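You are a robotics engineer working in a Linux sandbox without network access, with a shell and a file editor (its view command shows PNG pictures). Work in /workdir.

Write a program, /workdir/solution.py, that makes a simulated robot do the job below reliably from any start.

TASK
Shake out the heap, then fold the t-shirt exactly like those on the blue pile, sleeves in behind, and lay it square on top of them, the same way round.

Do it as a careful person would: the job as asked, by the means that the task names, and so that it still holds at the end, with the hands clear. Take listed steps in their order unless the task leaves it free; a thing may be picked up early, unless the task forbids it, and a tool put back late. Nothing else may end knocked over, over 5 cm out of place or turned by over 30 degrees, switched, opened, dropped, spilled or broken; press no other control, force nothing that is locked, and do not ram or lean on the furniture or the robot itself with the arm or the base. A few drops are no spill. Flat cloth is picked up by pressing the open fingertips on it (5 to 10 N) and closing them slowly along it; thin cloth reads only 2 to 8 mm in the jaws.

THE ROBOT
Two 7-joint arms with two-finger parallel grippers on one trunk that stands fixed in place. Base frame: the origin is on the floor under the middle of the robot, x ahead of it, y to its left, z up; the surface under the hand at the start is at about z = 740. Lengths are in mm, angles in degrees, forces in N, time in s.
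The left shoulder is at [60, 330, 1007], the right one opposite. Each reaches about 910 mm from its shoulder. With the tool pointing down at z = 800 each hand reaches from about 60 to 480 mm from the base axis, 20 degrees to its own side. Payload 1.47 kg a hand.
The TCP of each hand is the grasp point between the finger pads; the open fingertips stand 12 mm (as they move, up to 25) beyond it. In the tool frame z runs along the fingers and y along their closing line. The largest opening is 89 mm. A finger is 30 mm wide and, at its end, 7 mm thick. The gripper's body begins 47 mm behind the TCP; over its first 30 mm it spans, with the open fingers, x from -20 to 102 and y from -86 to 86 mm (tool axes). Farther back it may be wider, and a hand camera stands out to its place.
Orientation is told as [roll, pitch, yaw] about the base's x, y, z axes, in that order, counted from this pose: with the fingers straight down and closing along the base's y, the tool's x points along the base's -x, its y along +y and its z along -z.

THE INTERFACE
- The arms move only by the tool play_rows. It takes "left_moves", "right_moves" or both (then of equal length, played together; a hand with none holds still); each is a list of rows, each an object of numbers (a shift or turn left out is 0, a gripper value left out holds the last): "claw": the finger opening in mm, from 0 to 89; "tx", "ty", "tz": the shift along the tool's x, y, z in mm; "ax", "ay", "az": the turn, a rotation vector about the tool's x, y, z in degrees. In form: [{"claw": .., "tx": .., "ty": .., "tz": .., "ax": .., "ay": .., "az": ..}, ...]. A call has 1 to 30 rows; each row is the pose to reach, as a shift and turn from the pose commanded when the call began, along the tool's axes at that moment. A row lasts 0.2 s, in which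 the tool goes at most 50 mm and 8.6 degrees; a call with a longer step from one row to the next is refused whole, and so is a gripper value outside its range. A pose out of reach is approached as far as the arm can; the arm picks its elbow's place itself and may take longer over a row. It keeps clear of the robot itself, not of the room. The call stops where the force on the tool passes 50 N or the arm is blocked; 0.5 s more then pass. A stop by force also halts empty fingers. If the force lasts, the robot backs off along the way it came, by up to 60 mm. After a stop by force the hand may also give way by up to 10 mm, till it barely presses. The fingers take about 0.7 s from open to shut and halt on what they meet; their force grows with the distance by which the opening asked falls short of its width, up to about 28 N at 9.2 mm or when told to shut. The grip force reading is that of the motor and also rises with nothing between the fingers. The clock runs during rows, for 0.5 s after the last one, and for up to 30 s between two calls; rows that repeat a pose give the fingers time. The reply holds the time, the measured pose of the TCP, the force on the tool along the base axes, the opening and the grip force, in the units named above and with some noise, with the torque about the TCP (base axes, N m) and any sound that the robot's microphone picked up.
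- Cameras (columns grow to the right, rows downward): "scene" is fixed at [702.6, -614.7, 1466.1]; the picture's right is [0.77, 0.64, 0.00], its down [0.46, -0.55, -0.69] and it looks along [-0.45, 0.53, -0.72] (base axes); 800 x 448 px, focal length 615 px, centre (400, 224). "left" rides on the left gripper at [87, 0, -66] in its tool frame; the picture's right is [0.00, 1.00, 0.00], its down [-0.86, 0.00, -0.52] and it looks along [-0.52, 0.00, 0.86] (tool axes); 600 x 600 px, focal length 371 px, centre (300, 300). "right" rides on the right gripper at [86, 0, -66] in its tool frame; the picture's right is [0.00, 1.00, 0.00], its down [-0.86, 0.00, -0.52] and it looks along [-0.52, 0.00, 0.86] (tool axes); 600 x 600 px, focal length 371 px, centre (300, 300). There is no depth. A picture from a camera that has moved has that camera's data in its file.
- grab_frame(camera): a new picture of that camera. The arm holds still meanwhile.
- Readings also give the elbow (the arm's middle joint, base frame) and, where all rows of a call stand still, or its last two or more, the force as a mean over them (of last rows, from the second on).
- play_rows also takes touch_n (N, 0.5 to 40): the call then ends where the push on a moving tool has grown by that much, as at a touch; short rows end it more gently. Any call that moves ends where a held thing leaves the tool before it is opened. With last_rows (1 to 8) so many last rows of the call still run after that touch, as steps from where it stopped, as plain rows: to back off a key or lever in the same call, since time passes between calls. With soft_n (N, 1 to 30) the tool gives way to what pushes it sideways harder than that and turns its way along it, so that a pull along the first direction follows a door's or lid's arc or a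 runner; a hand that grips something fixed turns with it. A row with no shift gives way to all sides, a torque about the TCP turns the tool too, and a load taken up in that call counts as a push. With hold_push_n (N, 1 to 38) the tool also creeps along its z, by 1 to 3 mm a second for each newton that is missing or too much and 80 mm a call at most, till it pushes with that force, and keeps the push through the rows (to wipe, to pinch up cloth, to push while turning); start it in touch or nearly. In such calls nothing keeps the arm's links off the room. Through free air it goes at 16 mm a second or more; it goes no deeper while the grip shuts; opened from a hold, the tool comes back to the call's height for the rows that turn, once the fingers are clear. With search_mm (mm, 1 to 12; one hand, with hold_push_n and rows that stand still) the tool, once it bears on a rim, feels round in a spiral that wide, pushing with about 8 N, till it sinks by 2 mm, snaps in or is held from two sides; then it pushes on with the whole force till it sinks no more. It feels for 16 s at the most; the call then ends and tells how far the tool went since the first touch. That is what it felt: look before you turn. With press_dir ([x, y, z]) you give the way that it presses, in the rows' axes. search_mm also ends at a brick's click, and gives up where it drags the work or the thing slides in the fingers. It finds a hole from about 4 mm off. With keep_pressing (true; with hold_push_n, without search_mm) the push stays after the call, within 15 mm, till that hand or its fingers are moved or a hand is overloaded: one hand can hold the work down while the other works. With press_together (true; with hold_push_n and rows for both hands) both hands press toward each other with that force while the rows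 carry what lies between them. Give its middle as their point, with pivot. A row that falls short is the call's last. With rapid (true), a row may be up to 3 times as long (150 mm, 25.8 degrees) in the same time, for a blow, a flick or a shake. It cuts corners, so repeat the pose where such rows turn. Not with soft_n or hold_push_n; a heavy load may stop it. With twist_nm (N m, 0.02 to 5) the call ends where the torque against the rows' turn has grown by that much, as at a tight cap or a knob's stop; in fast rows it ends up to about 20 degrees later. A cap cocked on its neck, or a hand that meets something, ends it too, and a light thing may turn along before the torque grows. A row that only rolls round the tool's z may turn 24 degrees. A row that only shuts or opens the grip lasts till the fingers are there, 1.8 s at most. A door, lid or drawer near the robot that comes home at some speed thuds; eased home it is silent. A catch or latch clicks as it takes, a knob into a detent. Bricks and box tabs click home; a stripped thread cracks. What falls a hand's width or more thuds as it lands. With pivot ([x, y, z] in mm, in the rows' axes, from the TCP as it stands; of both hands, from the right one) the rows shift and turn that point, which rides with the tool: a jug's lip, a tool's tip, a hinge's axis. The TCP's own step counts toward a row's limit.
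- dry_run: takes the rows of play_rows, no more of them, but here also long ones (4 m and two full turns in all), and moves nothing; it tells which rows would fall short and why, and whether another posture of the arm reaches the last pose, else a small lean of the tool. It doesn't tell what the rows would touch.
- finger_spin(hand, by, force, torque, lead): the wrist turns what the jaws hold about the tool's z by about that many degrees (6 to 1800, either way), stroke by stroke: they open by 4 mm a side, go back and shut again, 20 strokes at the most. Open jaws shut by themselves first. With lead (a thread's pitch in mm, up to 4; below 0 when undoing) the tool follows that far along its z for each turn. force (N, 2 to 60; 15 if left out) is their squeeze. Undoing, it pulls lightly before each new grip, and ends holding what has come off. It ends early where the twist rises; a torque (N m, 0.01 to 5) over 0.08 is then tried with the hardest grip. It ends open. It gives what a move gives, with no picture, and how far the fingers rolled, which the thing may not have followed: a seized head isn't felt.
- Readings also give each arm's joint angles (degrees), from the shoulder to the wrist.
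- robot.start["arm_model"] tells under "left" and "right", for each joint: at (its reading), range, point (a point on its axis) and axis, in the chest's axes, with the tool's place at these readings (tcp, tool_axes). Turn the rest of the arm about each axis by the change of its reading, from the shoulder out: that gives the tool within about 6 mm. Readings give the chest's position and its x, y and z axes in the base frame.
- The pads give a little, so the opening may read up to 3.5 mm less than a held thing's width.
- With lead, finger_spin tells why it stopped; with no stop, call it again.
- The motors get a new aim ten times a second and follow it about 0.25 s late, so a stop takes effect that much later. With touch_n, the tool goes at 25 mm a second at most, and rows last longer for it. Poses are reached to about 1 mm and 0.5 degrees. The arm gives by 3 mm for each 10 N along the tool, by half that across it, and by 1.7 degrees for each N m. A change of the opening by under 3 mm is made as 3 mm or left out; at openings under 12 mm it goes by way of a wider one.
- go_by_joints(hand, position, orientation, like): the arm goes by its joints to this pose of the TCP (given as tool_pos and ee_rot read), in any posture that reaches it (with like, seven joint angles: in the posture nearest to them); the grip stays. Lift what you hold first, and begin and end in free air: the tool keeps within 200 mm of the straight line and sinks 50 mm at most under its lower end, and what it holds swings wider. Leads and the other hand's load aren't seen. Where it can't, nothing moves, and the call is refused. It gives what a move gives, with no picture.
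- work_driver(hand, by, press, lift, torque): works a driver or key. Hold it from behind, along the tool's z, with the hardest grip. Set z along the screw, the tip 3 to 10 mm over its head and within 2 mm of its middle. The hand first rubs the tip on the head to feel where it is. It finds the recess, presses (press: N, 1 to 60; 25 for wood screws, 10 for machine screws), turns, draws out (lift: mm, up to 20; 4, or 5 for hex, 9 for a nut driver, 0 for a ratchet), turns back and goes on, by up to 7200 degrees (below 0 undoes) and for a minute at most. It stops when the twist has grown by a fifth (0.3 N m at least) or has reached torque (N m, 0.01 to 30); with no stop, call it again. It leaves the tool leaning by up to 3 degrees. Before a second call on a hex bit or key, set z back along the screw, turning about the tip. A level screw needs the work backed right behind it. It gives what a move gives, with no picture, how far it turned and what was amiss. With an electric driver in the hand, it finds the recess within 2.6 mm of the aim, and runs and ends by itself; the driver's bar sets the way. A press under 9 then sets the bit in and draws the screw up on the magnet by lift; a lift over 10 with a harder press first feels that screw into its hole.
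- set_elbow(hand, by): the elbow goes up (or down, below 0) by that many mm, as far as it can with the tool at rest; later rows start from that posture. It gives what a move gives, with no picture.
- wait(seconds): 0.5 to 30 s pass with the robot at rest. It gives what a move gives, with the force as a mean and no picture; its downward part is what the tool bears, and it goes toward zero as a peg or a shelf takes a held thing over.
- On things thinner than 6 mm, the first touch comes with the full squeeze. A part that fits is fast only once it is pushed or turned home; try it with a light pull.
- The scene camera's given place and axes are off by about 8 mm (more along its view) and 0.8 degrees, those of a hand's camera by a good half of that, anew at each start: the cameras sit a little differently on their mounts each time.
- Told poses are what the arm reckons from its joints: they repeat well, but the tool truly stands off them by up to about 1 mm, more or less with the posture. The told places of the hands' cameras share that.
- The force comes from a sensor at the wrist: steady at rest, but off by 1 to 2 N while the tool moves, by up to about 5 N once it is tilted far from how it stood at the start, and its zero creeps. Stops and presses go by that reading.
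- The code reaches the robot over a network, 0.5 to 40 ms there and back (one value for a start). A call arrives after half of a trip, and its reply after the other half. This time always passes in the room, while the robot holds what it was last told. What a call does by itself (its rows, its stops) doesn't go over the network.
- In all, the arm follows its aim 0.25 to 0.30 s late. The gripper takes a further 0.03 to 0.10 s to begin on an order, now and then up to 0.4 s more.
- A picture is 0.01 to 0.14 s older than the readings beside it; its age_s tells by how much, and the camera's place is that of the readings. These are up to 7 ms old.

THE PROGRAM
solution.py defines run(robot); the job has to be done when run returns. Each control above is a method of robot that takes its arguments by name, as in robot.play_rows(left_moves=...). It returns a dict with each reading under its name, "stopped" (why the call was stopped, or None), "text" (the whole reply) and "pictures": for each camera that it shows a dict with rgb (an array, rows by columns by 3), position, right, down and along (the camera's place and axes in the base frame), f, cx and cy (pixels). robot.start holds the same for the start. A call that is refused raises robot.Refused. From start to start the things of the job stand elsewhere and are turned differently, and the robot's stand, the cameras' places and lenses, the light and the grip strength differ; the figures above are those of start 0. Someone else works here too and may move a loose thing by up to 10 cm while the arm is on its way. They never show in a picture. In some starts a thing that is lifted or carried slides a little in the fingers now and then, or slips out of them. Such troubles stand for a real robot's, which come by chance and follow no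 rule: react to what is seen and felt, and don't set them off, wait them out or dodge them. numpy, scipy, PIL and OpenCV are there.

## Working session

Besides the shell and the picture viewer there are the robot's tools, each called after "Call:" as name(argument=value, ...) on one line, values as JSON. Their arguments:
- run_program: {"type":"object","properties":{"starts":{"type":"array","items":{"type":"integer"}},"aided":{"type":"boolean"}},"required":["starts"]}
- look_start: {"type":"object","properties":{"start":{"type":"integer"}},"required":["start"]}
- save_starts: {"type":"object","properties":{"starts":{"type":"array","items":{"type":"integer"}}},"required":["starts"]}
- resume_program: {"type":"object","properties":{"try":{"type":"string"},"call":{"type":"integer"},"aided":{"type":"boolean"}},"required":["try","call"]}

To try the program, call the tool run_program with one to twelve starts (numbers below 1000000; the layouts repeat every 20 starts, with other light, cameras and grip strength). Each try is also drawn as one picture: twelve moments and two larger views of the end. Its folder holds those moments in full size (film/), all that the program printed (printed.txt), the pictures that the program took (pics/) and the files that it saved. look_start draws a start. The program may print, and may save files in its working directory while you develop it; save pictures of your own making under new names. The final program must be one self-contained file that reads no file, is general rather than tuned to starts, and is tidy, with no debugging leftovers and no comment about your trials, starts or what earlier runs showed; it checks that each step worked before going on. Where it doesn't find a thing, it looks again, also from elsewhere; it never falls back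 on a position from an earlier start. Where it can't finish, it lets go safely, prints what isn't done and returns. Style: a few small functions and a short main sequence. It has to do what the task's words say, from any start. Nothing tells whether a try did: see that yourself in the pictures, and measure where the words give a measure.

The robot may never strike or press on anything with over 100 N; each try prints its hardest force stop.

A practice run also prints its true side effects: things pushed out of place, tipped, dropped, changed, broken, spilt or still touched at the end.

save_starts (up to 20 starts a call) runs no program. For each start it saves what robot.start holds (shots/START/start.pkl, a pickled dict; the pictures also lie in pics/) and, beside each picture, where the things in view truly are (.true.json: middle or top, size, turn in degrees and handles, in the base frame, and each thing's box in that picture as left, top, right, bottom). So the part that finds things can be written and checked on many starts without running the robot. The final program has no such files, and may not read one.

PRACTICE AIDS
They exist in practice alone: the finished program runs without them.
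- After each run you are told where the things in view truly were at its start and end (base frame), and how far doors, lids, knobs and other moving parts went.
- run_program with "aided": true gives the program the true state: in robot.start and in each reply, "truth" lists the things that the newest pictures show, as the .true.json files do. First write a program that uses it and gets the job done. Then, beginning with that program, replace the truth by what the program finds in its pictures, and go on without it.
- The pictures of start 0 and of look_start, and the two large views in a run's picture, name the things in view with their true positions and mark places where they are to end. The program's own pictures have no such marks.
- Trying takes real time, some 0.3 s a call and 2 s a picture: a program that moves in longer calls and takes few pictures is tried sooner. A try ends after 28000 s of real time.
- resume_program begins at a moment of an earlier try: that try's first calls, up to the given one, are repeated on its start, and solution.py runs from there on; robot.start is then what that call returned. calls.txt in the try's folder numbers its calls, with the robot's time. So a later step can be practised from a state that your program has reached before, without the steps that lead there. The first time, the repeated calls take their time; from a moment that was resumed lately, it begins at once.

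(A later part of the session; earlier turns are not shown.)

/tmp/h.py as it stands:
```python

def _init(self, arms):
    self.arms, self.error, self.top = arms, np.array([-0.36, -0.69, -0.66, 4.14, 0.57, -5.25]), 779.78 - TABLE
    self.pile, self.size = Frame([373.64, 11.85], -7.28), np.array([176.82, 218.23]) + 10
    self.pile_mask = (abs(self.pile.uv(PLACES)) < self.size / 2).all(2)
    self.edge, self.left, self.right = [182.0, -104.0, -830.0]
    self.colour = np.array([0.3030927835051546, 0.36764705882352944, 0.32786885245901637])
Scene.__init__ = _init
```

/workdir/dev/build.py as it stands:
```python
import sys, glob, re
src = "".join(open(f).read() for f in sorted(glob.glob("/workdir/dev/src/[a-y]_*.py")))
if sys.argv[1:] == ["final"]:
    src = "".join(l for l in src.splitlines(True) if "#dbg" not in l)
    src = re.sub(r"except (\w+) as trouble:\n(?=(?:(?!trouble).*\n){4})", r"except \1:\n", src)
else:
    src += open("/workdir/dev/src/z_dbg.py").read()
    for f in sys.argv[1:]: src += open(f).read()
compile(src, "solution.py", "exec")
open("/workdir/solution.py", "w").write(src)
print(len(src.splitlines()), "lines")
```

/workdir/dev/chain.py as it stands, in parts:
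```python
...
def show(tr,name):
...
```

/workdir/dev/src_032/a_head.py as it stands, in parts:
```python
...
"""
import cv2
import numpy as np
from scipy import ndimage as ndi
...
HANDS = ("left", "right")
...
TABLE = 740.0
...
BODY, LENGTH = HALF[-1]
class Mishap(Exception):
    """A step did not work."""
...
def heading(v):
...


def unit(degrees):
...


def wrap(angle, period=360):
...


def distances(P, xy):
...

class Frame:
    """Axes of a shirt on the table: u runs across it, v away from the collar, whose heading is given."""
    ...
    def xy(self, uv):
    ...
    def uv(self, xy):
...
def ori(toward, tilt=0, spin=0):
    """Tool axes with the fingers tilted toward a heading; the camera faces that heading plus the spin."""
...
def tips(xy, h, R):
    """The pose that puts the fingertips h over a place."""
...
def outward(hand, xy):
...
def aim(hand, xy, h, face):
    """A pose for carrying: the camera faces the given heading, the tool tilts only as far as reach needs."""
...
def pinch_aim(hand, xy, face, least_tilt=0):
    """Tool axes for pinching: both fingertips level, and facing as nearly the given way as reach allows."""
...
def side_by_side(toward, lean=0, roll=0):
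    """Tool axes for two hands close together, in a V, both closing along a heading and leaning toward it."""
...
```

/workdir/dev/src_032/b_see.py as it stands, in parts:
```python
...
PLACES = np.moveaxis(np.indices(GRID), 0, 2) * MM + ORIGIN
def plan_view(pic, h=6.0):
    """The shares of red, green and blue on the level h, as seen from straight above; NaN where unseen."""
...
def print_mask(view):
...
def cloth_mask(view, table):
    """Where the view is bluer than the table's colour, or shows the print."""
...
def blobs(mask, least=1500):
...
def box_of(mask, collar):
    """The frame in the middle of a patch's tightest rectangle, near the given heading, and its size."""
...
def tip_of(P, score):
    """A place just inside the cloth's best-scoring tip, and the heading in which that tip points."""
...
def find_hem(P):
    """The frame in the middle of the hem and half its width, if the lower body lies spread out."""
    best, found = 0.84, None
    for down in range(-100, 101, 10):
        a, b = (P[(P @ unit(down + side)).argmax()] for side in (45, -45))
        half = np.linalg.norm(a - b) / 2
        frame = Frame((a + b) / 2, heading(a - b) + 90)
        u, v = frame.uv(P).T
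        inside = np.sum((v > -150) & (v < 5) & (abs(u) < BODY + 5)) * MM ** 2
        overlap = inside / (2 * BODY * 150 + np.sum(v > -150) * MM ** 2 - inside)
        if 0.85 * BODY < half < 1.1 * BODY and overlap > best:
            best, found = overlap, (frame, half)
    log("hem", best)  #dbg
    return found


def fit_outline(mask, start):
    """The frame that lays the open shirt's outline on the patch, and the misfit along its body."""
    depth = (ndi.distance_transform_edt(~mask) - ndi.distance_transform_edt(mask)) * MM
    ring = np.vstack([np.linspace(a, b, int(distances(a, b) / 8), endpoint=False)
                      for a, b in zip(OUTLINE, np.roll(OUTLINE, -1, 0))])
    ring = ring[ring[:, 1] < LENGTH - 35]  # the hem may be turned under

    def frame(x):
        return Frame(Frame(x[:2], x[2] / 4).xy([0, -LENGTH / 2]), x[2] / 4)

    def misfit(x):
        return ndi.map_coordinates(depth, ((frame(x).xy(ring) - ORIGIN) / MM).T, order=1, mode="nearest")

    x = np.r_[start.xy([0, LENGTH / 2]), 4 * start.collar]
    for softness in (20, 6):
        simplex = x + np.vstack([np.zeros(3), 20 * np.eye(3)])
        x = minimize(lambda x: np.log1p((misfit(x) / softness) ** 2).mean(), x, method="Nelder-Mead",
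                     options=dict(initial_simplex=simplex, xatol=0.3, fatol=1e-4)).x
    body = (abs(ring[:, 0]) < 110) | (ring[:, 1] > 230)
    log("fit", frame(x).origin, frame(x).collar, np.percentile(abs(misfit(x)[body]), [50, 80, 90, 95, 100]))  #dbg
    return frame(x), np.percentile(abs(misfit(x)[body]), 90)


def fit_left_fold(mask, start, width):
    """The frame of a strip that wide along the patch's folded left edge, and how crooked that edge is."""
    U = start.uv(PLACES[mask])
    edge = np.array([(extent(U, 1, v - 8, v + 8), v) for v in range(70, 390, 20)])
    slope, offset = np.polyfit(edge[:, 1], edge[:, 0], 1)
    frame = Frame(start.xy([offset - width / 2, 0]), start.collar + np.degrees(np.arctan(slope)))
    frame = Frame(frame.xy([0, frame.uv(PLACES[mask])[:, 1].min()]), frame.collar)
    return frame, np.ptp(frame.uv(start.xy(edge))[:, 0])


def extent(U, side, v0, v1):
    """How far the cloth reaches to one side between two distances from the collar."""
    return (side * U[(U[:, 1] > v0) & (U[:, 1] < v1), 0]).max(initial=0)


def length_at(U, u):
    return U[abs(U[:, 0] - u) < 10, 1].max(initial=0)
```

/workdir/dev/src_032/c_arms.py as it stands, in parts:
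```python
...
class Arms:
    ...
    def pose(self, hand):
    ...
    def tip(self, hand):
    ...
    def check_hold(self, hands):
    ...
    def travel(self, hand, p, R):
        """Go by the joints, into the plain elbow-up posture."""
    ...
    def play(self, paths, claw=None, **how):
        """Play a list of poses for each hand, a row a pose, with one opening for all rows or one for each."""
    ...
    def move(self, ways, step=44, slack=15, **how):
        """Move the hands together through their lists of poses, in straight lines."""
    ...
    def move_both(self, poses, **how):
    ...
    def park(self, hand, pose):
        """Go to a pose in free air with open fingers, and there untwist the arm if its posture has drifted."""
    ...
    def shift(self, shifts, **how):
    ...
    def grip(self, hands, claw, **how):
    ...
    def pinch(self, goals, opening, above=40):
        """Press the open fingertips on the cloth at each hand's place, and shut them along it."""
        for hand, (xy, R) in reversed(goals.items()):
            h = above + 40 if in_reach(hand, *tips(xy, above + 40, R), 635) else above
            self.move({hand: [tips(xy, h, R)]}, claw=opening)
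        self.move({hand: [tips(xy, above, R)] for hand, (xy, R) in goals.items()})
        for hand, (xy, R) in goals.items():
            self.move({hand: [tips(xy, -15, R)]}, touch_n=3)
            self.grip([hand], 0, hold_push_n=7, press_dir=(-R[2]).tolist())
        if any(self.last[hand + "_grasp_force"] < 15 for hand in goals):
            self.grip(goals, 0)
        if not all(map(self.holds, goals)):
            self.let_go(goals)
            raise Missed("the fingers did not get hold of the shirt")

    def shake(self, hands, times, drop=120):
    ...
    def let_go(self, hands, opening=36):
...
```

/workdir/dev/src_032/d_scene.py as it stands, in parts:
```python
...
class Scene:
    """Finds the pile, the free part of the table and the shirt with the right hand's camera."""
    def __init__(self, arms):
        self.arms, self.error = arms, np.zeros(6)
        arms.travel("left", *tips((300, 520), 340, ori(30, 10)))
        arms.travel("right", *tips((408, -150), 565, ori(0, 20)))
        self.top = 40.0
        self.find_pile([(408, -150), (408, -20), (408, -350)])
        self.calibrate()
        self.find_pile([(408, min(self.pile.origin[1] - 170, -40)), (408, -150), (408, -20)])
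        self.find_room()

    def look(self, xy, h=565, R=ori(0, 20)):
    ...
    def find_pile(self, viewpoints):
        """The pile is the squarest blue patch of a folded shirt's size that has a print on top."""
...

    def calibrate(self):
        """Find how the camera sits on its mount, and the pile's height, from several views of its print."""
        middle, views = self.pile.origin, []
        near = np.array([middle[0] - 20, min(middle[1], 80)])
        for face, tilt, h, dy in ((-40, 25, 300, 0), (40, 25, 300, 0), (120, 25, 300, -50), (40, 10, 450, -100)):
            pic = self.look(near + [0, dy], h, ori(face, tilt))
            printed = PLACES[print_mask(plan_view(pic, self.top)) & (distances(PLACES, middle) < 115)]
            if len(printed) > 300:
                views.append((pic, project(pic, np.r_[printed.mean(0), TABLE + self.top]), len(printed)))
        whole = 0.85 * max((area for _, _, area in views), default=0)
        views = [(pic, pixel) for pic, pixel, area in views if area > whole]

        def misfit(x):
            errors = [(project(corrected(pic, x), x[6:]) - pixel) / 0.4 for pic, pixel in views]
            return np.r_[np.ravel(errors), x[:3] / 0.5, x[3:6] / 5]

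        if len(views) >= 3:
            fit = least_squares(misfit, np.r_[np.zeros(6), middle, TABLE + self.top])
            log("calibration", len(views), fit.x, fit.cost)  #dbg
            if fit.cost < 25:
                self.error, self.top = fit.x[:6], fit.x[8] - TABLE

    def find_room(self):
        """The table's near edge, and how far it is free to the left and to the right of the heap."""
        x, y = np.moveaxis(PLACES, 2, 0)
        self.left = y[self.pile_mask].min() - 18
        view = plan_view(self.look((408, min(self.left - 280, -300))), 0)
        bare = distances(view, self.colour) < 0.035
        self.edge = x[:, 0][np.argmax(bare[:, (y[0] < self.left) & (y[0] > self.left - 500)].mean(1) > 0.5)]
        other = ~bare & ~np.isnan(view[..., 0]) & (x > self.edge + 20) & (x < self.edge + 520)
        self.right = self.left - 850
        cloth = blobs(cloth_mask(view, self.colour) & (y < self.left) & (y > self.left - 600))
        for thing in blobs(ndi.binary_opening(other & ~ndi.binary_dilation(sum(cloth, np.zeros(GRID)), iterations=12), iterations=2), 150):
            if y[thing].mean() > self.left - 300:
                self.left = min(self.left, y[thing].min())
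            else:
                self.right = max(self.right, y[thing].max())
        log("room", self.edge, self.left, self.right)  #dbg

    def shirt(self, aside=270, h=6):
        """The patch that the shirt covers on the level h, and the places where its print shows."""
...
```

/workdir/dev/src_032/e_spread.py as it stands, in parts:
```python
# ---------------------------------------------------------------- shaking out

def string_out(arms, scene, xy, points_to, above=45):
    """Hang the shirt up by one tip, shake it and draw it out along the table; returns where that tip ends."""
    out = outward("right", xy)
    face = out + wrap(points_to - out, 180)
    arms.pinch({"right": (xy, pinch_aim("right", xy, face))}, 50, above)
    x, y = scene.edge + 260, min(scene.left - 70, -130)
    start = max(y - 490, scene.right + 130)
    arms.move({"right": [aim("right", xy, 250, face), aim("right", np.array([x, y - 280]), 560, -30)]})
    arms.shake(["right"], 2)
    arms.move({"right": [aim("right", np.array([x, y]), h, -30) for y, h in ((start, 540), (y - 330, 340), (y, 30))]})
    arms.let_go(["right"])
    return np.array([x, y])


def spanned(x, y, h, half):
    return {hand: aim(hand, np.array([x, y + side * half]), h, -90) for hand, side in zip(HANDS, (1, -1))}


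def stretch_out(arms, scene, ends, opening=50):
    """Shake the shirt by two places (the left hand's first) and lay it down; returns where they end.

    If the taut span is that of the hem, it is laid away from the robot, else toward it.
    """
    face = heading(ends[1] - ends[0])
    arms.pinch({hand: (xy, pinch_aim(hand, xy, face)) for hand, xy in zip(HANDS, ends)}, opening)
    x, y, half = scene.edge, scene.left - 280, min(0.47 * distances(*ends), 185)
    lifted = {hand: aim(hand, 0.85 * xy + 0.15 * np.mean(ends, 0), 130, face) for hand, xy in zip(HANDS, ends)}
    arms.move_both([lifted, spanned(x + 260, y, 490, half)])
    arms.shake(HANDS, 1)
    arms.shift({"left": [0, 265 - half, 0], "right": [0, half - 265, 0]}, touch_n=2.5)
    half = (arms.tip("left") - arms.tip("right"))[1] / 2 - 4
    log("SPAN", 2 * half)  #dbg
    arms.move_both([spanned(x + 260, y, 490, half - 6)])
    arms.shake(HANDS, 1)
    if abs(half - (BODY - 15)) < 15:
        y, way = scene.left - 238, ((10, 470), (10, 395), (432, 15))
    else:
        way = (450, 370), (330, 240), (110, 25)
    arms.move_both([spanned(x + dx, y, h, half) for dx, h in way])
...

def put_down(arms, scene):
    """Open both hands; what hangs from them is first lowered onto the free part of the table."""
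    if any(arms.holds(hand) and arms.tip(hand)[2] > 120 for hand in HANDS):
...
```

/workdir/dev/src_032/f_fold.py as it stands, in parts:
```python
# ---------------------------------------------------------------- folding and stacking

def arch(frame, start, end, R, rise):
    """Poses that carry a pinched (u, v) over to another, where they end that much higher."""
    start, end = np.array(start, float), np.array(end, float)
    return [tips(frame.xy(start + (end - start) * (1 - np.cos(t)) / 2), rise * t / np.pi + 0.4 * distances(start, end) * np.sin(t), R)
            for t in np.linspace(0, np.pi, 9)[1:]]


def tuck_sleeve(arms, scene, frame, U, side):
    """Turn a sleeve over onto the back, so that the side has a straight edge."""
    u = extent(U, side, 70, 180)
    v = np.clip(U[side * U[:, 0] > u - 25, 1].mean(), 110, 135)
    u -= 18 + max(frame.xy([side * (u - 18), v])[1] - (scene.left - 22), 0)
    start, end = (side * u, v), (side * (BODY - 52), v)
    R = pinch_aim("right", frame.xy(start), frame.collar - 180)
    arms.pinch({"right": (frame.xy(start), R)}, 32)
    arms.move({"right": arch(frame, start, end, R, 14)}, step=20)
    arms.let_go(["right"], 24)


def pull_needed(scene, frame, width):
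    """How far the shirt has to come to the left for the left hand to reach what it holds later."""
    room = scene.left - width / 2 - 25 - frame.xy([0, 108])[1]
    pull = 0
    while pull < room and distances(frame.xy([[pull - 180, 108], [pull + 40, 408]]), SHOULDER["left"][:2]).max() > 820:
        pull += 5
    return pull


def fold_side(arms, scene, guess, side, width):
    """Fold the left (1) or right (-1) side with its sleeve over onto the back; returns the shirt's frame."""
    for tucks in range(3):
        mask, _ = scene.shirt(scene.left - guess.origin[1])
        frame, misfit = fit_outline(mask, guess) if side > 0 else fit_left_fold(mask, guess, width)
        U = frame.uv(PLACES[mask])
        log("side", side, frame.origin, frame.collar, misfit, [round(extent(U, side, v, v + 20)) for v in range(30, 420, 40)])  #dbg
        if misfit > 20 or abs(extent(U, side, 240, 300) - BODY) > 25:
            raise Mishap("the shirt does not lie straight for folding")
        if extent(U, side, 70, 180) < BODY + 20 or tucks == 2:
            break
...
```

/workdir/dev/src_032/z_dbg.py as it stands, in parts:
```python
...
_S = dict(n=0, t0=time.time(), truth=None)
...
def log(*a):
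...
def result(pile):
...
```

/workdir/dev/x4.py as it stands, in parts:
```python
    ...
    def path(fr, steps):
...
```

```bash
cd /workdir; cat > /tmp/p.py <<'E'
import glob,re
rows=[]
for f in glob.glob('runs/03[012]_start*/log.txt'):
    L=[l for l in open(f).read().splitlines() if l.startswith('#')]
    for a,b in zip(L,L[1:]):
        if 'hold_push_n' in b and '| r' in b:
            t=lambda l:int(re.search(r's (\d+)\]',l)[1])
            m=re.search(r'\| r \[(.*?)\] F\[(.*?)\] w([\d.]+) g(\d+) j(-?\d+)',a); m2=re.search(r'\| r \[(.*?)\] F\[(.*?)\] w([\d.]+) g(\d+) j(-?\d+)',b)
            x,y,h=map(int,m[1].split(','))
            rows.append((round(((x-60)**2+(y+330)**2)**.5),x,y,h,m[2],m[3],m[5],t(b)-t(a),m2[2],'STOP' if 'limit' in b else '',f[5:16]))
for r in sorted(rows)[:32]: print(*r)
import collections
print(collections.Counter(r[7] for r in rows))
E
python3 /tmp/p.py; ls runs/032_start32 | grep -v png; grep -i -m3 "force" runs/032_start32/printed.txt
```

```text
186 236 -269 0 1.6, 0.1, 2.7 49.6 55 2 0.6, -1.6, 7.0  031_start26
203 226 -213 0 -0.3, -0.6, 3.7 50.0 77 5 0.1, 0.9, 6.4  031_start24
231 260 -214 0 0.4, -0.4, 1.0 49.6 28 3 0.4, 1.1, 6.6  031_start26
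237 273 -433 0 -0.8, -0.1, 1.7 49.6 -20 6 0.2, 0.5, 7.1  032_start40
237 286 -402 0 -0.1, 0.2, 1.7 49.9 -51 3 0.1, 0.6, 5.6  032_start42
243 259 -190 0 -0.3, 0.2, 2.2 50.0 34 6 -0.2, 1.2, 6.8  031_start22
254 313 -353 2 -0.5, 0.4, 2.6 50.0 -50 3 1.4, 0.5, 6.9  031_start24
260 283 -464 0 -0.3, 0.0, 1.2 50.0 116 6 -1.4, -0.3, 6.4  031_start24
264 256 -153 0 0.1, -0.4, 3.3 50.0 90 5 0.3, 0.1, 6.9  031_start24
266 315 -407 2 -1.0, 0.2, 2.5 50.0 -64 2 0.0, -1.4, 7.2  031_start25
267 292 -463 1 -0.5, 0.4, 1.4 50.1 -64 6 1.3, -0.2, 6.9  032_start34
269 308 -435 0 0.1, -0.5, 1.6 50.0 -36 2 0.7, -1.6, 6.9  032_start38
275 263 -145 0 -0.4, -0.3, 1.5 50.0 37 2 -0.1, 0.4, 7.1  031_start24
280 288 -493 0 -0.3, 0.0, 2.4 50.0 -62 2 0.4, -0.3, 6.6  031_start22
284 292 -494 2 -1.5, 0.7, 2.7 49.5 86 2 0.3, 0.7, 6.6  031_start30
289 276 -522 -1 -0.1, 0.3, 2.4 49.6 -62 2 0.0, -1.0, 6.1  032_start46
293 329 -215 5 0.4, 0.2, 1.8 28.4 21 2 0.3, 0.2, 6.9  030_start3/
293 339 -240 5 0.2, -0.2, 2.3 28.4 19 2 -0.8, 0.3, 7.5  031_start23
294 327 -206 7 0.1, 0.5, 2.5 27.9 23 5 -0.9, 0.1, 7.3  032_start37
296 264 -545 -2 -0.4, -0.2, 1.6 49.9 65 1 1.0, -0.4, 0.4 STOP 032_start32
296 264 -544 -1 0.6, -0.4, 0.9 44.8 70 2 -0.5, 0.4, 6.6  032_start32
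297 265 -545 -2 -0.5, 0.1, 1.9 49.6 67 1 0.2, -0.4, 0.4 STOP 032_start32
297 286 -522 3 -0.2, 0.0, 2.5 50.1 91 5 -0.6, 0.4, 6.2  032_start34
298 319 -478 1 0.3, -0.5, 1.2 50.0 78 3 0.8, -0.6, 6.4  031_start28
298 355 -373 1 -0.3, 0.4, 2.3 49.7 144 6 -0.2, 0.4, 6.9  031_start24
299 259 -553 -1 0.2, 0.1, 2.6 50.0 112 3 0.7, 0.2, 4.9  031_start26
303 322 -482 2 -0.3, -0.3, 2.2 50.1 73 6 1.1, -0.1, 6.4  031_start21
305 334 -465 3 0.1, -0.1, 2.3 49.5 77 2 0.9, -0.6, 6.7  031_start31
307 321 -169 5 0.4, 0.1, 1.6 27.5 25 1 0.1, -2.3, 6.5  032_start32
308 329 -180 4 0.2, -0.1, 0.9 27.5 26 5 -0.1, 0.8, 6.7  031_start27
309 327 -485 -2 -0.6, -0.1, 2.7 49.6 76 2 -0.1, -0.8, 8.2  032_start46
309 332 -184 6 -0.4, -0.6, 2.3 28.4 23 2 -0.6, -0.1, 6.9  032_start46
Counter({2: 124, 1: 63, 6: 59, 5: 43, 3: 22})
calls.txt
film
log.txt
pics
printed.txt
solution.py
```

```bash
cd /workdir; cp -r dev/src dev/src_044; python3 - <<'E'
import re
def sub(f, a, b, n=1):
    s = open(f).read(); assert a in s, (f, a); open(f, 'w').write(s.replace(a, b, n))
B='dev/src/b_see.py'; C='dev/src/c_arms.py'; D='dev/src/d_scene.py'
sub(B, "range(-100, 101, 10)", "range(0, 360, 10)")
sub(B, '''def fit_outline(mask, start):
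    """The frame that lays the open shirt's outline on the patch, and the misfit along its body."""''', '''def fit_outline(mask, start, least_u=-np.inf):
    """The frame that lays the shirt's outline, from least_u on, on the patch, and the misfit along its body."""''')
sub(B, "ring = ring[ring[:, 1] < LENGTH - 35]  # the hem may be turned under", "ring = ring[(ring[:, 0] > least_u) & (ring[:, 1] < LENGTH - 35)]  # the hem's edge may be turned over")
s=open(B).read()
i=s.index("def fit_left_fold"); j=s.index("def extent")
s=s[:i]+s[j:]
s=s[:s.index("def length_at")]+'''def ends_at(U, u):
    """Where the cloth begins and ends along a line that runs down the shirt."""
    v = U[abs(U[:, 0] - u) < 8, 1]
    return v.min(initial=LENGTH), v.max(initial=0)


'''
open(B,'w').write(s)
sub(C, '''            self.grip([hand], 0, hold_push_n=7, press_dir=(-R[2]).tolist())''', '''            claws = [*range(opening - 14, 15, -14), 0]
            self.play({hand: [self.pose(hand)] * len(claws)}, claws, hold_push_n=7, press_dir=(-R[2]).tolist())''')
sub(D, "(x < self.edge + 520)", "(x < self.edge + 590)")

E_='dev/src/e_spread.py'
s=open(E_).read()
open(E_,'w').write('''# ---------------------------------------------------------------- shaking out

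def string_out(arms, scene, xy, points_to, above=45):
    """Hang the shirt up by one tip, shake it and draw it out along the table; returns where that tip ends."""
    out = outward("right", xy)
    face = out + wrap(points_to - out, 180)
    arms.pinch({"right": (xy, pinch_aim("right", xy, face))}, 50, above)
    x, y = scene.edge + 260, min(scene.left - 70, -130)
    start = max(y - 490, scene.right + 130)
    arms.move({"right": [aim("right", xy, 5 * above, face), aim("right", np.array([x, y - 280]), 560, -30)]})
    arms.shake(["right"], 2)
    arms.move({"right": [aim("right", np.array([x, y]), h, -30) for y, h in ((start, 540), (y - 330, 340), (y, 30))]})
    arms.let_go(["right"])
    return np.array([[x, y]])


def spanned(x, y, h, half):
    return {hand: aim(hand, np.array([x, y + side * half]), h, -90) for hand, side in zip(HANDS, (1, -1))}


def stretch_out(arms, scene, ends, opening=50):
    """Shake the shirt by two places and lay it down toward the robot; returns where they end."""
    ends = sorted(ends, key=lambda xy: -xy[1])
    face = heading(ends[1] - ends[0])
    arms.pinch({hand: (xy, pinch_aim(hand, xy, face)) for hand, xy in zip(HANDS, ends)}, opening)
    x, y, half = scene.edge, scene.left - 280, min(0.47 * distances(*ends), 185)
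    lifted = {hand: aim(hand, 0.85 * xy + 0.15 * np.mean(ends, 0), 130, face) for hand, xy in zip(HANDS, ends)}
    arms.move_both([lifted, spanned(x + 260, y, 490, half)])
    arms.shake(HANDS, 1)
    arms.shift({"left": [0, 265 - half, 0], "right": [0, half - 265, 0]}, touch_n=2.5)
    half = (arms.tip("left") - arms.tip("right"))[1] / 2 - 4
    log("SPAN", 2 * half)  #dbg
    arms.move_both([spanned(x + 260, y, 490, half - 6)])
    arms.shake(HANDS, 1)
    if abs(half - (BODY - 15)) < 18:  # held by the hem, it hangs at its full length
        y, way = scene.left - 238, ((400, 470), (520, 440), (520, 395), (115, 25), (90, 12))
    else:
        way = (450, 370), (330, 240), (110, 25)
    arms.move_both([spanned(x + dx, y, h, half) for dx, h in way])
    arms.grip(HANDS, 16)
    arms.shift({hand: [-30, 0, 5] for hand in HANDS})
    arms.let_go(HANDS, 16)
    return np.array([[x + way[-1][0], y + side * half] for side in (1, -1)])


def next_ends(P):
    """After a stretch along a diagonal: the corner that hung down, with its neighbour along the hem or the shoulders."""
    apex = tip_of(P, P[:, 0])[0]
    ends = [tip_of(P, P @ [-0.3, side])[0] for side in (1, -1)]
    thin, thick = sorted(ends, key=lambda end: np.sum(distances(P, end) < 110))
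    chord = Frame(thin, heading(thin - apex))
    U = chord.uv(P) * [-np.sign(chord.uv(thick)[0]), 1]
    bulge = [U[abs(U[:, 1] - v) < 6, 0].max(initial=-99) for v in np.linspace(0.3, 1, 8) * distances(thin, apex)]
    log("chord", distances(thin, apex), bulge)  #dbg
    along_hem = 1.1 * BODY < distances(thin, apex) < 2 * BODY and 0 < min(bulge) and max(bulge) < 35
    return thin if along_hem else thick, apex


def lies_open(mask):
    """The shirt's frame, if it lies open with its collar away from the robot."""
    frame, misfit = fit_outline(mask, Frame(PLACES[mask].mean(0) + [LENGTH / 2, 0], 0))
    U = frame.uv(PLACES[mask])
    sleeves = [extent(U, side, 85, 115) for side in (1, -1)]
    lengths = [ends_at(U, u)[1] for u in (-130, 0, 130)]
    log("open", misfit, sleeves, lengths)  #dbg
    return frame if misfit < 14 and min(sleeves) > BODY and LENGTH - 40 < min(lengths) and np.ptp(lengths) < 28 else None


def regrasp(arms, scene, P, marks, done, held):
    """Shake the shirt once more, by the places that bring it nearest to lying open and face up."""
    stretched = done[-1] in ("stretch", "restretch", "hem")
    hem = find_hem(P) if stretched and done[-3:] != ["hem"] * 3 else None
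    far = tip_of(P, distances(P, P.mean(0) if held is None else held.mean(0)))
    log("STATE", done[-1], len(marks) > 100, hem and (hem[0].origin.round(), round(hem[0].collar), round(hem[1])))  #dbg
    if hem:
        frame, half = hem
        if abs(wrap(frame.collar)) < 25 and len(marks) < 100:  # face down: the sleeves have to change sides
            return "string", string_out(arms, scene, *tip_of(P, frame.uv(P) @ [1, -0.3]))
        return "hem", stretch_out(arms, scene, frame.xy([[half - 14, -10], [14 - half, -10]]), 40)
    if done[-1] == "string" and distances(far[0], held[0]) > 330:
        return "stretch", stretch_out(arms, scene, [tip_of(P, distances(P, far[0]))[0], far[0]])
    if done[-1] in ("stretch", "hem") and distances(*held) > 2 * BODY:
        return "restretch", stretch_out(arms, scene, next_ends(P))
    return "string", string_out(arms, scene, *far, 45 if done[-1] else 70)


def shake_out(arms, scene):
    """Regrasp and shake the shirt until it lies open and face up, with its collar away from the robot."""
    done, held = [None], None
    for _ in range(STEPS):
        mask, marks = scene.shirt()
        frame = lies_open(mask) if done[-1] and len(marks) > 100 else None
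        if frame:
            return frame
        try:
            step, held = regrasp(arms, scene, PLACES[mask], marks, done, held)
        except Mishap as trouble:
            log("MISHAP", trouble)  #dbg
            put_down(arms, scene)
            step, held = "mishap", None
        done.append(step)
    raise Mishap("the shirt does not come to lie open")


'''+s[s.index("def put_down"):])

open('dev/src/f_fold.py','w').write('''# ---------------------------------------------------------------- folding and stacking

def fold_behind(arms, scene, guess, side, width):
    """Pinch up both ends of the fold line on the left (-1) or right (1), and lay them down outward.

    That side and its sleeve hang from the line and so come to lie behind. Returns the shirt's frame.
    """
    mask, _ = scene.shirt(scene.left - guess.origin[1])
    frame, misfit = fit_outline(mask, guess, -np.inf if side < 0 else -60)
    U = frame.uv(PLACES[mask])
    log("side", side, frame.origin, frame.collar, misfit, frame.uv(_).mean(0), [(round(extent(U, -1, v, v + 20)), round(extent(U, 1, v, v + 20))) for v in range(40, 420, 60)], "neck", truth_uv(frame))  #dbg
    if misfit > 20 or abs(extent(U, side, 240, 300) - BODY) > 25:
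        raise Mishap("the shirt does not lie straight for folding")
    hem, shoulder = (side * (width / 2 - inside) for inside in V["lines"][side > 0])
    ends = {"left": np.array([hem, ends_at(U, hem)[1] - 10]), "right": np.array([shoulder, ends_at(U, shoulder)[0] + 15])}
    R = {hand: pinch_aim(hand, frame.xy(ends[hand]), frame.collar, tilt) for hand, tilt in zip(HANDS, (0, 20))}
    # The first fold draws the shirt to the left, where the left hand reaches the second one.
    pull = max(min(scene.left - 25, -110) - frame.xy([-width / 2, LENGTH / 2])[1], 30) if side < 0 else -V["loss"]

    def line(out, h):
        return {hand: tips(frame.xy(ends[hand] + [side * out, 0]), h, R[hand]) for hand in HANDS}

    arms.travel("right", *line(0, 220)["right"])
    arms.travel("left", *tips((300, -100), 220, R["left"]))
    arms.pinch({hand: (frame.xy(ends[hand]), R[hand]) for hand in HANDS}, V["open"])
    H = V["H"][side > 0]
    top = pull - V["slope"] * (H - 18)
    arms.move_both([line(0.15 * top, 50)], step=20)
    arms.shift({hand: np.r_[unit(frame.collar), 0] * way for hand, way in zip(HANDS, (-12, 33))}, touch_n=2)
    for hand in HANDS:
        ends[hand][1] = frame.uv(arms.tip(hand)[:2])[1]
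    arms.move_both([line(0.35 * top, 0.6 * H), line(top, H), line(pull, 18)], step=20)
    arms.check_hold(HANDS)
    arms.grip(HANDS, 22)
    arms.move_both([line(pull + 10, 28), line(pull + 15, 90)], step=20)
    return Frame(frame.xy([side * pull, 0]), frame.collar)


def find_strip(scene, width):
    """The shirt with both sides folded: its frame from the collar end, and its places in that frame."""
    mask, marks = scene.shirt(130, 8)
    frame, size = box_of(mask, 0)
    frame = Frame(frame.xy([0, -size[1] / 2]), frame.collar)
    U = frame.uv(PLACES[mask])
    log("box", frame.origin, frame.collar, size, frame.uv(marks).mean(0), [(round(extent(U, -1, v, v + 20)), round(extent(U, 1, v, v + 20))) for v in range(40, 420, 60)], "neck", truth_uv(frame))  #dbg
    if abs(size[0] - width) > 25 or abs(size[1] - LENGTH) > 35 or len(marks) < 100:
        raise Mishap("the sides did not fold to the width of those on the pile")
    return frame, U


def stack(arms, scene, size):
    """Lift the shirt across its middle, so that the lower half hangs behind, and lay it on the pile."""
    scene.find_pile_again()
    frame, U = find_strip(scene, size[0])
    if V.get("stop"): return  #dbg
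    fold = size[1] + V["dv"]
    across = {hand: side * (extent(U, side, fold - 20, fold + 20) - 22) for hand, side in zip(HANDS, (-1, 1))}
    pile, top, hang, stop = scene.pile, scene.top, size[1] - 15, size[1] / 2 - V["stop_at"]
    roll = np.clip((pile.origin[1] - 30) / 7, -5, 15)
    tools = side_by_side(frame.collar, 0, roll)
    arms.pinch({hand: (frame.xy([u, fold]), tools[hand]) for hand, u in across.items()}, 54)

    def lifting(v, h, spread=8):
        return {hand: tips(frame.xy([u + np.sign(u) * spread, v]), h, tools[hand]) for hand, u in across.items()}

    def laying(v, h, lean=0):
        tools = side_by_side(pile.collar, lean, roll)
        return {hand: tips(pile.xy([u + np.sign(u) * 8, v]), top + h, tools[hand]) for hand, u in across.items()}

    first = stop - 14 - hang
    arms.move_both([lifting(fold - 5, 50, 0), lifting(fold - 15, 100), lifting(fold - 40, top + hang + 40), laying(first, hang + 40)], step=22)
    arms.check_hold(HANDS)
    snap(arms)  #dbg
    arms.move_both([laying(first, hang + 5), laying(stop - 30, 29, 8), laying(stop, 24, 8)], step=20)
    arms.check_hold(HANDS)
    arms.grip(HANDS, 20)
    arms.move_both([laying(stop + 12, 28, 8)])
    arms.let_go(HANDS, 20)
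    arms.move_both([laying(0, 170)], slack=100)


def check_stack(arms, scene):
    """Seen from above, nothing may stand out from the pile, and the print has to lie along its middle."""
    arms.park("left", tips((300, 520), 340, ori(30, 10)))
    pic = scene.look((scene.pile.origin[0] - 20, min(scene.pile.origin[1], 80)), 420, ori(0, 20))
    view = plan_view(pic, scene.top + 18)
    near = max(blobs(cloth_mask(view, scene.colour)), key=lambda patch: np.sum(patch & scene.pile_mask))
    U = scene.pile.uv(PLACES[near])
    beyond = (abs(U) - scene.size / 2).max()
    printed = scene.pile.uv(PLACES[print_mask(plan_view(pic, scene.top + 30)) & near])
    log("CHECK", beyond, U.min(0), U.max(0), len(printed), len(printed) and printed.mean(0), scene.size)  #dbg
    log("RESULT", result(scene.pile))  #dbg
    if beyond > 25 or len(printed) < 300 or abs(printed[:, 0].mean()) > 25:
        raise Mishap("the shirt does not lie square on the pile")


def with_retries(step, *args):
    """Do a step, looking anew and trying again while the fingers miss the cloth."""
    for _ in range(2):
        with suppress(Missed):
            return step(*args)
        log("MISSED")  #dbg
    return step(*args)


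def run(robot):
    arms = Arms(robot)
    scene = Scene(arms)
    size = scene.size
    for _ in range(2):
        try:
            frame = shake_out(arms, scene)
            for side in (-1, 1):
                frame = with_retries(fold_behind, arms, scene, frame, side, size[0])
            with_retries(stack, arms, scene, size)
            check_stack(arms, scene)
            return
        except Mishap as trouble:
            log("RESTART", trouble)  #dbg
            put_down(arms, scene)
            return  #dbg
''')
sub('dev/src/a_head.py', "import cv2\n", "from contextlib import suppress\n\nimport cv2\n")
sub(D, '''        self.find_pile([(408, min(self.pile.origin[1] - 170, -40)), (408, -150), (408, -20)])
        self.find_room()''', '''        self.find_pile_again()
        self.find_room()''')
sub(D, '''    def calibrate(self):''', '''    def find_pile_again(self):
        self.arms.park("left", tips((300, 520), 340, ori(30, 10)))
        self.find_pile([(408, min(self.pile.origin[1] - 170, -40)), (408, -150), (408, -20)])

    def calibrate(self):''')
open('dev/src/z_dbg.py','a').write('''
def truth_uv(frame):
    t = next((t for t in _S["truth"] or [] if "own_corners" in t), None)
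    return t and frame.uv(t["neck"][:2]).round()
def snap(arms):
    got = arms.robot.grab_frame(camera="scene"); _S["n"] += 1
    cv2.imwrite(f"snap_{_S['n']:03d}.png", got["pictures"]["scene"]["rgb"][..., ::-1])
    t = next((t for t in got.get("truth") or [] if "own_corners" in t), None)
    if t:
        C = np.array(t["own_corners"]); a, b = arms.tip("left"), arms.tip("right"); f = Frame((a + b)[:2] / 2, heading(b - a) + 90)
        log("SNAP half", distances(a, b) / 2, np.c_[f.uv(C[:, :2]), C[:, 2] - TABLE - a[2]].round())
''')
E
cat > /tmp/x.py <<'E'
import os
RUN = int(os.path.basename(os.getcwd())[:3])
V = dict(open=32, H=(150, 115), loss=12, slope=1, lines=((18, 12), (14, 4)), dv=0, stop_at=12)
def _run(robot):
    arms = Arms(robot); scene = Scene(arms); size = scene.size
    frame = Frame([643, -336], 0) if STAGE < 2 else Frame([641, -235], 0)
    for side in (-1, 1)[STAGE - 1:]:
        frame = fold_behind(arms, scene, frame, side, size[0])
    stack(arms, scene, size)
    if not V.get('stop'): check_stack(arms, scene)
E
cat > /tmp/s.py <<'E'
STAGE=1
V.update({45: dict()}[RUN]); log(V)
E
python3 dev/build.py /tmp/h.py /tmp/x.py /tmp/s.py
```

```text
748 lines
```

Call:
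resume_program(try="035_start37", call=89, aided=true)

```text
start 37: the program ran to its end; ended at 325 s after 59 calls; force stops 0; side effects: none; picture: runs/045_start37/film.png
truly, at the start (base frame, mm): blue painting t-shirt middle [518.0, -241.0, 772.0], its own corners (two of the hem, then the upper outer ends) [[439.0, -245.0, 741.0], [511.0, -236.0, 741.0], [567.0, -339.0, 741.0], [463.0, -164.0, 741.0]], the middle of its top edge [602.0, -263.0, 745.0], 20% lying open; folded painting t-shirt middle [372.0, 12.0, 771.0], turned -97.0 degrees; folded painting t-shirt middle [382.0, 9.0, 750.0], turned -99.0 degrees; washing basket middle [796.0, 51.0, 782.0], turned 98.0 degrees
truly, at the end (base frame, mm): blue painting t-shirt middle [352.0, 11.0, 797.0], its own corners (two of the hem, then the upper outer ends) [[417.0, 52.0, 787.0], [407.0, -55.0, 789.0], [396.0, -7.0, 786.0], [414.0, 29.0, 790.0]], the middle of its top edge [461.0, -9.0, 783.0], 32% lying open; folded painting t-shirt middle [372.0, 12.0, 771.0], turned -97.0 degrees; folded painting t-shirt middle [382.0, 9.0, 750.0], turned -99.0 degrees
```

```bash
cd /workdir; cat > dev/show.py <<'E'
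"""usage: show.py run_start... -> /tmp/m.png: one row a try, with the plan views of the folding and the scene snaps"""
import sys,re
from PIL import Image, ImageDraw
rows=[]
for d in sys.argv[1:]:
    L=open(f'/workdir/runs/{d}/log.txt').read().splitlines(); tiles=[]; last=None; pile=(374,12)
    for l in L:
        m=re.match(r'#(\d+) look',l)
        if m: last=int(m[1])
        n=[float(x) for x in re.findall(r"-?\d+\.?\d*",l)]
        def plan(yc,x0,w,h):
            return Image.open(f'/workdir/runs/{d}/raw_{last:03d}.png').crop((int((yc-w/2+950)/2),int((x0-150)/2),int((yc+w/2+950)/2),int((x0+h-150)/2))).resize((int(w*400/h),400),Image.LANCZOS)
        if l.startswith('side -1'): tiles.append(plan(n[2],190,520,520))
        if l.startswith('side 1'): tiles.append(plan(n[2]-70,190,400,520))
        if l.startswith('box'): tiles.append(plan(n[1],190,300,520))
        if l.startswith('pile?'): pile=n
        if l.startswith('CHECK'): tiles.append(plan(pile[1],pile[0]-170,340,340))
    M=Image.new('RGB',(sum(t.width for t in tiles) or 1,400)); x=0
    for t in tiles: M.paste(t,(x,0)); x+=t.width
    ImageDraw.Draw(M).text((3,388),d,fill=(255,255,0)); rows.append(M)
W=max(r.width for r in rows); M=Image.new('RGB',(W,400*len(rows)))
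for k,r in enumerate(rows): M.paste(r,(0,400*k))
M.save('/tmp/m.png')
E
python3 dev/show.py 045_start37; grep -v "^#" runs/045_start37/log.txt | cut -c1-280; grep "^#" runs/045_start37/log.txt | cut -c1-170 | sed -n 4,22p
```

```text
{'open': 32, 'H': [150, 115], 'loss': 12, 'slope': 1, 'lines': [[18, 12], [14, 4]], 'dv': 0, 'stop_at': 12}
fit [643.66, -336.5] -0.01 [5.67, 8.46, 8.66, 10.06, 10.45]
side -1 [643.66, -336.5] -0.01 8.66 [5.87, 139.77] [[166, 158], [178, 234], [158, 198], [152, 154], [152, 152], [156, 152], [160, 150]] neck [-0.0, 9.0]
fit [651.78, -220.54] -4.51 [3.4, 6.25, 7.14, 8.6, 10.7]
side 1 [651.78, -220.54] -4.51 7.14 [1.64, 134.64] [[92, 169], [89, 243], [86, 205], [85, 153], [81, 157], [70, 160], [66, 156]] neck [-2.0, 16.0]
pile? [445.1, -207.06] 176.99 [173.97, 411.43] 0.9
pile? [371.81, 13.89] -7.43 [176.68, 218.15] 0.89
box [658.47, -220.67] -2.86 [181.87, 431.46] [8.41, 133.74] [[90, 90], [88, 90], [84, 90], [82, 89], [75, 88], [66, 89], [65, 86]] neck [4.0, 20.0]
SNAP half 71.43 [[-52.0, 27.0, -164.0], [49.0, 16.0, -174.0], [13.0, 16.0, -157.0], [-42.0, 13.0, -147.0]]
CHECK 18.8 [-107.14, -106.83] [112.14, 129.86] 592 [13.99, 22.57] [186.68, 228.15]
RESULT {'corners': [[92.0, 114.0], [106.0, -88.0], [-111.0, -76.0], [-83.0, 123.0]], 'neck': [10.0, -91.0], 'own': [[-45.0, -40.0], [62.0, -43.0], [16.0, -26.0], [-22.0, -40.0]], 'top': 821.0, 'est': [[-2.0, 0.0], 0]}
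#4 [45s 198] joints  | r [613, -255, 220] F[0.0, 0.0, 0.0] w88.8 g0 j12
#5 [47s 201] joints  | l [301, -100, 220] F[0.0, -0.4, 0.3] w88.8 g0 j62
#6 [48s 202]  claw32  | r [614, -255, 80] F[0.0, 0.3, -0.1] w31.5 g0 j17
#7 [49s 204]  claw32  | l [225, -262, 80] F[0.2, -0.2, 0.7] w31.5 g0 j82
#8 [50s 205]   | l [226, -261, 40] F[-0.1, -0.4, 0.1] w31.5 g0 j83 | r [612, -256, 40] F[-0.1, 0.0, 0.0] w31.5 g0 j19
#9 [54s 208] touch_n stopped in row 2 (left hand): touch; the commanded pose now li | l [226, -262, 2] F[0.4, -0.3, 1.7] w31.5 g0 j83
#10 [63s 210] hold_push_n press_dir claw[18, 0]  | l [227, -263, 1] F[-0.2, 0.1, 7.9] w3.1 g28 j83
#11 [73s 213] touch_n stopped in row 2 (right hand): touch; the commanded pose now l | r [613, -256, 3] F[0.1, 0.2, 1.4] w31.5 g0 j20
#12 [83s 215] hold_push_n press_dir claw[18, 0]  | r [615, -255, 2] F[-1.9, 0.3, 8.3] w3.1 g28 j20
#13 [92s 217]   | l [226, -264, 49] F[0.4, -0.4, 0.2] w3.1 g28 j82 | r [612, -258, 46] F[-0.2, 0.1, -0.1] w3.1 g28 j18
#14 [100s 219] touch_n stopped in row 1 (right hand): touch; the commanded pose now l | l [218, -263, 49] F[1.7, -0.4, -0.2] w3.1 g28 j83 | r [637, -258, 45] F[-1.8, 0.3,
#15 [116s 223]   | l [217, -147, 18] F[2.3, -0.1, 0.1] w3.1 g28 j80 | r [638, -142, 19] F[-2.0, -0.1, 0.3] w3.1 g28 j36
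#16 [119s 224]  claw22  | l [217, -147, 18] F[0.1, -0.7, 0.3] w22.1 g0 j79 | r [637, -141, 18] F[-0.3, 0.1, -0.1] w22.1 g0 j36
#17 [123s 225]   | l [217, -133, 90] F[0.4, -0.4, 0.1] w22.1 g0 j76 | r [637, -126, 91] F[0.0, 0.3, -0.1] w22.1 g0 j34
#18 [125s 229]  claw89  | l [381, 226, 340] F[0.0, -0.5, 0.2] w88.8 g0 j11
#19 [127s 232]  claw89  | r [398, -224, 564] F[-0.1, 0.2, 0.3] w88.8 g0 j18
#20 look [[[247.0, -166.0, 742.0], [227.0, -342.0, 757.0], [534.0, -450.0, 747.0], [545.0, -187.0, 745.0]], [636.0, -217.0, 742.0], 0.71, 768.0]
#21 [129s 235] joints  | r [613, -307, 219] F[-0.1, 0.5, -0.1] w88.8 g0 j10
#22 [130s 237] joints  | l [301, -100, 220] F[0.0, -0.4, 0.0] w88.8 g0 j57
```

View /tmp/m.png

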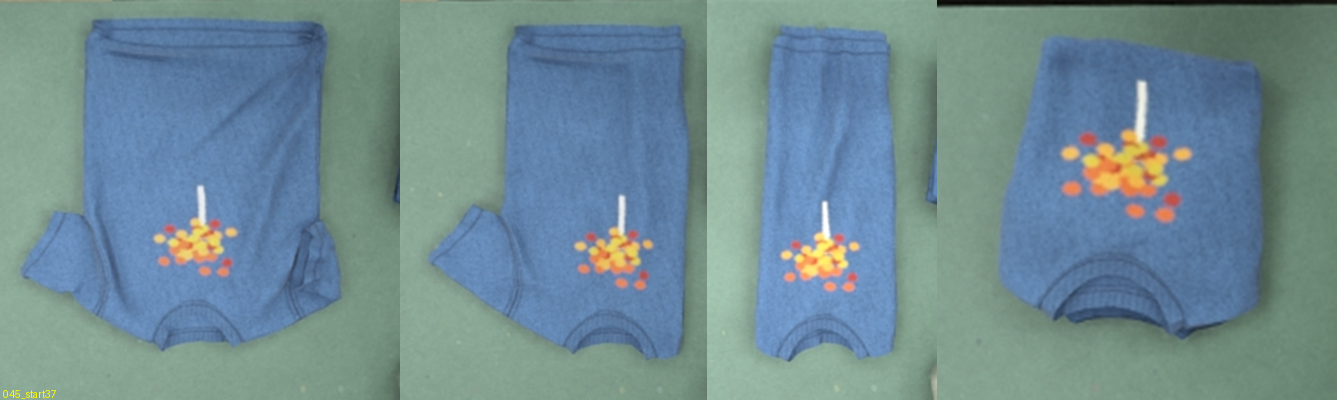

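```bash
cd /workdir; ls runs/045_start37 runs/045_start37/film; grep -h RESULT runs/0{37,38,39,40,41,42,43,44}_start37/log.txt | cut -c1-220; python3 - <<'E'
from PIL import Image
import glob
a=Image.open(glob.glob('runs/045_start37/snap_*')[0]).crop((330,0,730,360)).resize((800,720),Image.LANCZOS)
f=Image.open('runs/045_start37/film.png'); print(f.size)
M=Image.new('RGB',(800+f.width*900//f.height,900)); M.paste(a,(0,0)); M.paste(f.resize((f.width*900//f.height,900)),(800,0)); M.save('/tmp/m.png')
E
```

```text
runs/045_start37:
calls.txt
film
film.png
log.txt
pics
plan_003.png
plan_020.png
plan_038.png
plan_041.png
plan_059.png
printed.txt
raw_003.png
raw_020.png
raw_038.png
raw_041.png
raw_059.png
snap_050.png
solution.py

runs/045_start37/film:
00_175s.png
01_185s.png
02_195s.png
03_217s.png
04_229s.png
05_242s.png
06_260s.png
07_276s.png
08_290s.png
09_307s.png
10_325s.png
11_325s.png
RESULT {'corners': [[92.0, 113.0], [105.0, -96.0], [-95.0, -95.0], [-98.0, 106.0]], 'neck': [20.0, -106.0], 'own': [[-75.0, -56.0], [101.0, -65.0], [17.0, -32.0], [-33.0, -26.0]], 'top': 818.0, 'est': [[-0.0, -2.0], 0]}
RESULT {'corners': [[98.0, 108.0], [104.0, -97.0], [-95.0, -103.0], [-94.0, 107.0]], 'neck': [17.0, -108.0], 'own': [[-113.0, -68.0], [94.0, -62.0], [20.0, -48.0], [-61.0, -39.0]], 'top': 816.0, 'est': [[-0.0, -2.0], 0]}
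RESULT {'corners': [[92.0, 113.0], [110.0, -85.0], [-108.0, -85.0], [-91.0, 114.0]], 'neck': [17.0, -101.0], 'own': [[-100.0, -54.0], [71.0, -62.0], [18.0, -34.0], [-34.0, -38.0]], 'top': 819.0, 'est': [[-0.0, -2.0], 0]}
RESULT {'corners': [[89.0, 109.0], [112.0, -86.0], [-93.0, -93.0], [-84.0, 119.0]], 'neck': [20.0, -103.0], 'own': [[-86.0, -31.0], [86.0, -52.0], [16.0, -21.0], [-27.0, -22.0]], 'top': 821.0, 'est': [[-0.0, -2.0], 0]}
RESULT {'corners': [[92.0, 127.0], [113.0, -75.0], [-91.0, -83.0], [-92.0, 126.0]], 'neck': [15.0, -88.0], 'own': [[-105.0, -46.0], [93.0, -62.0], [9.0, -19.0], [-28.0, -8.0]], 'top': 816.0, 'est': [[-0.0, -2.0], 0]}
(1280, 1000)
```

View /tmp/m.png

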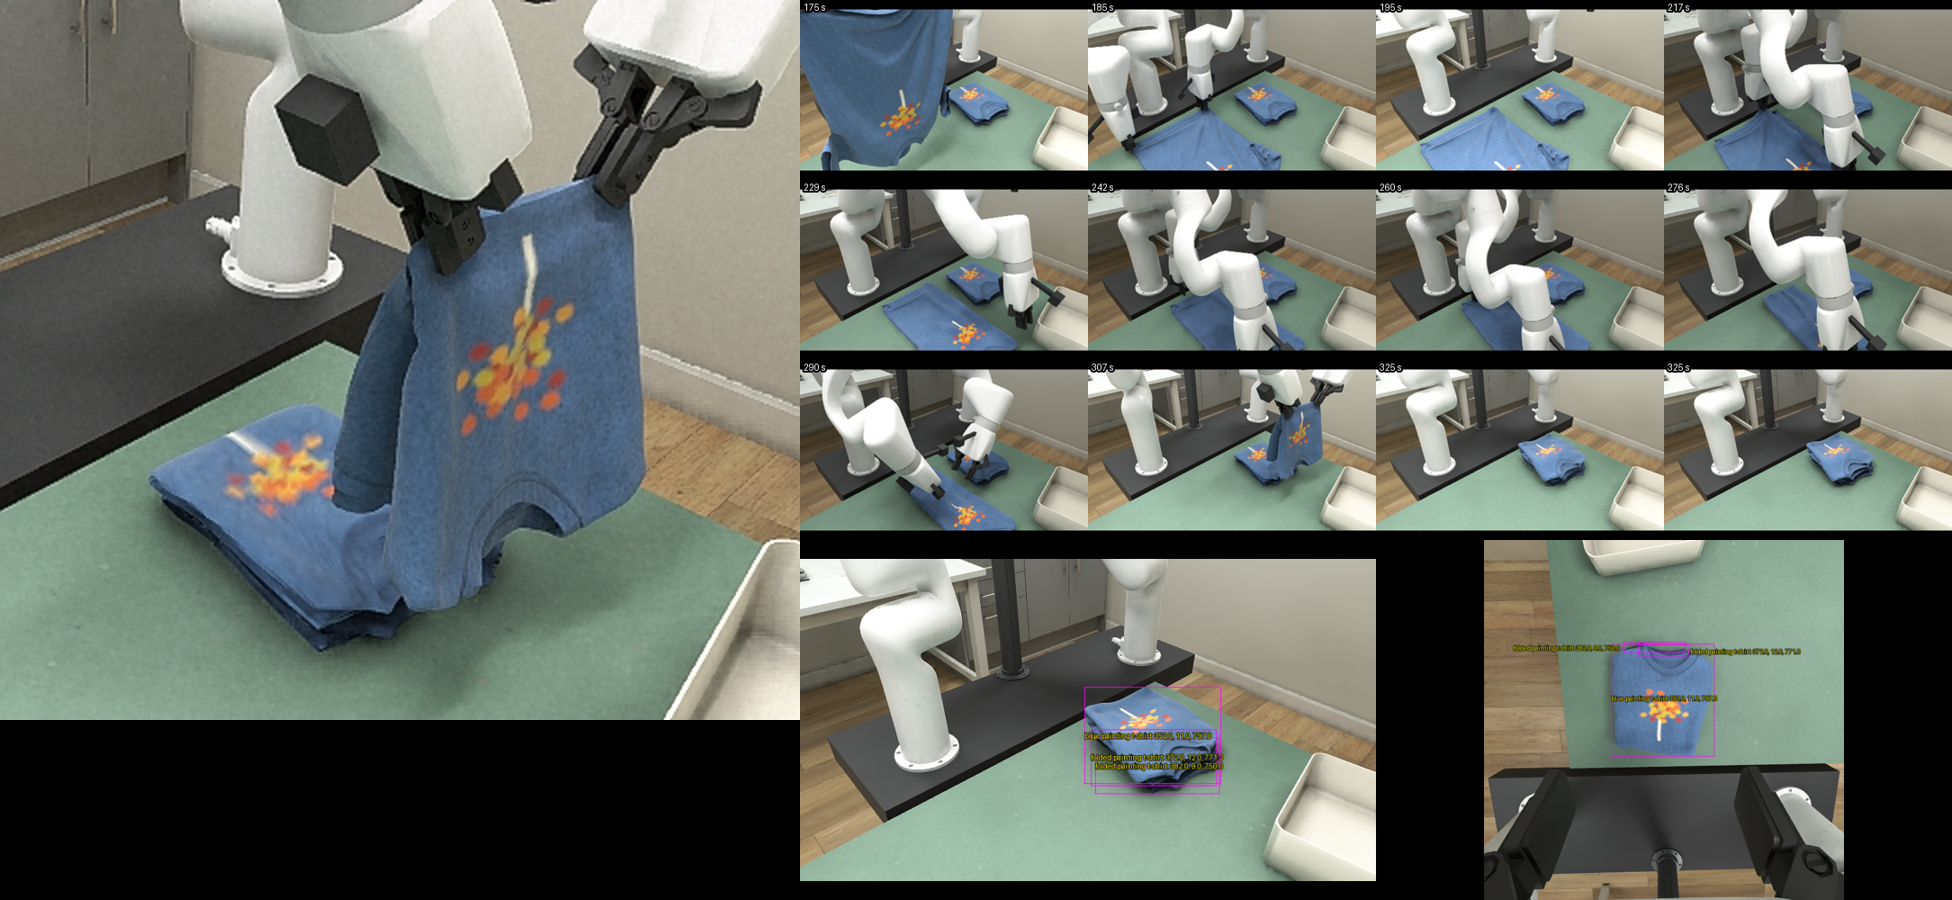

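```bash
cd /workdir; sed -i 's/pile, top, hang, stop = scene.pile, scene.top, size\[1\] - 15,/pile, top, hang, stop = scene.pile, scene.top, fold - 15,/' dev/src/f_fold.py; cat > /tmp/v.py <<'E'
import os
_k = int(os.getcwd().split("start")[-1])
STEPS = 12
V = dict(open=32, H=(150, 115), loss=12, slope=1, lines=[((9, 19), (19, 10)), ((12, 24), (22, 15))][_k % 2], dv=8, stop_at=16)
log("VAR", V)
E
python3 dev/build.py /tmp/v.py
```

```text
733 lines
```

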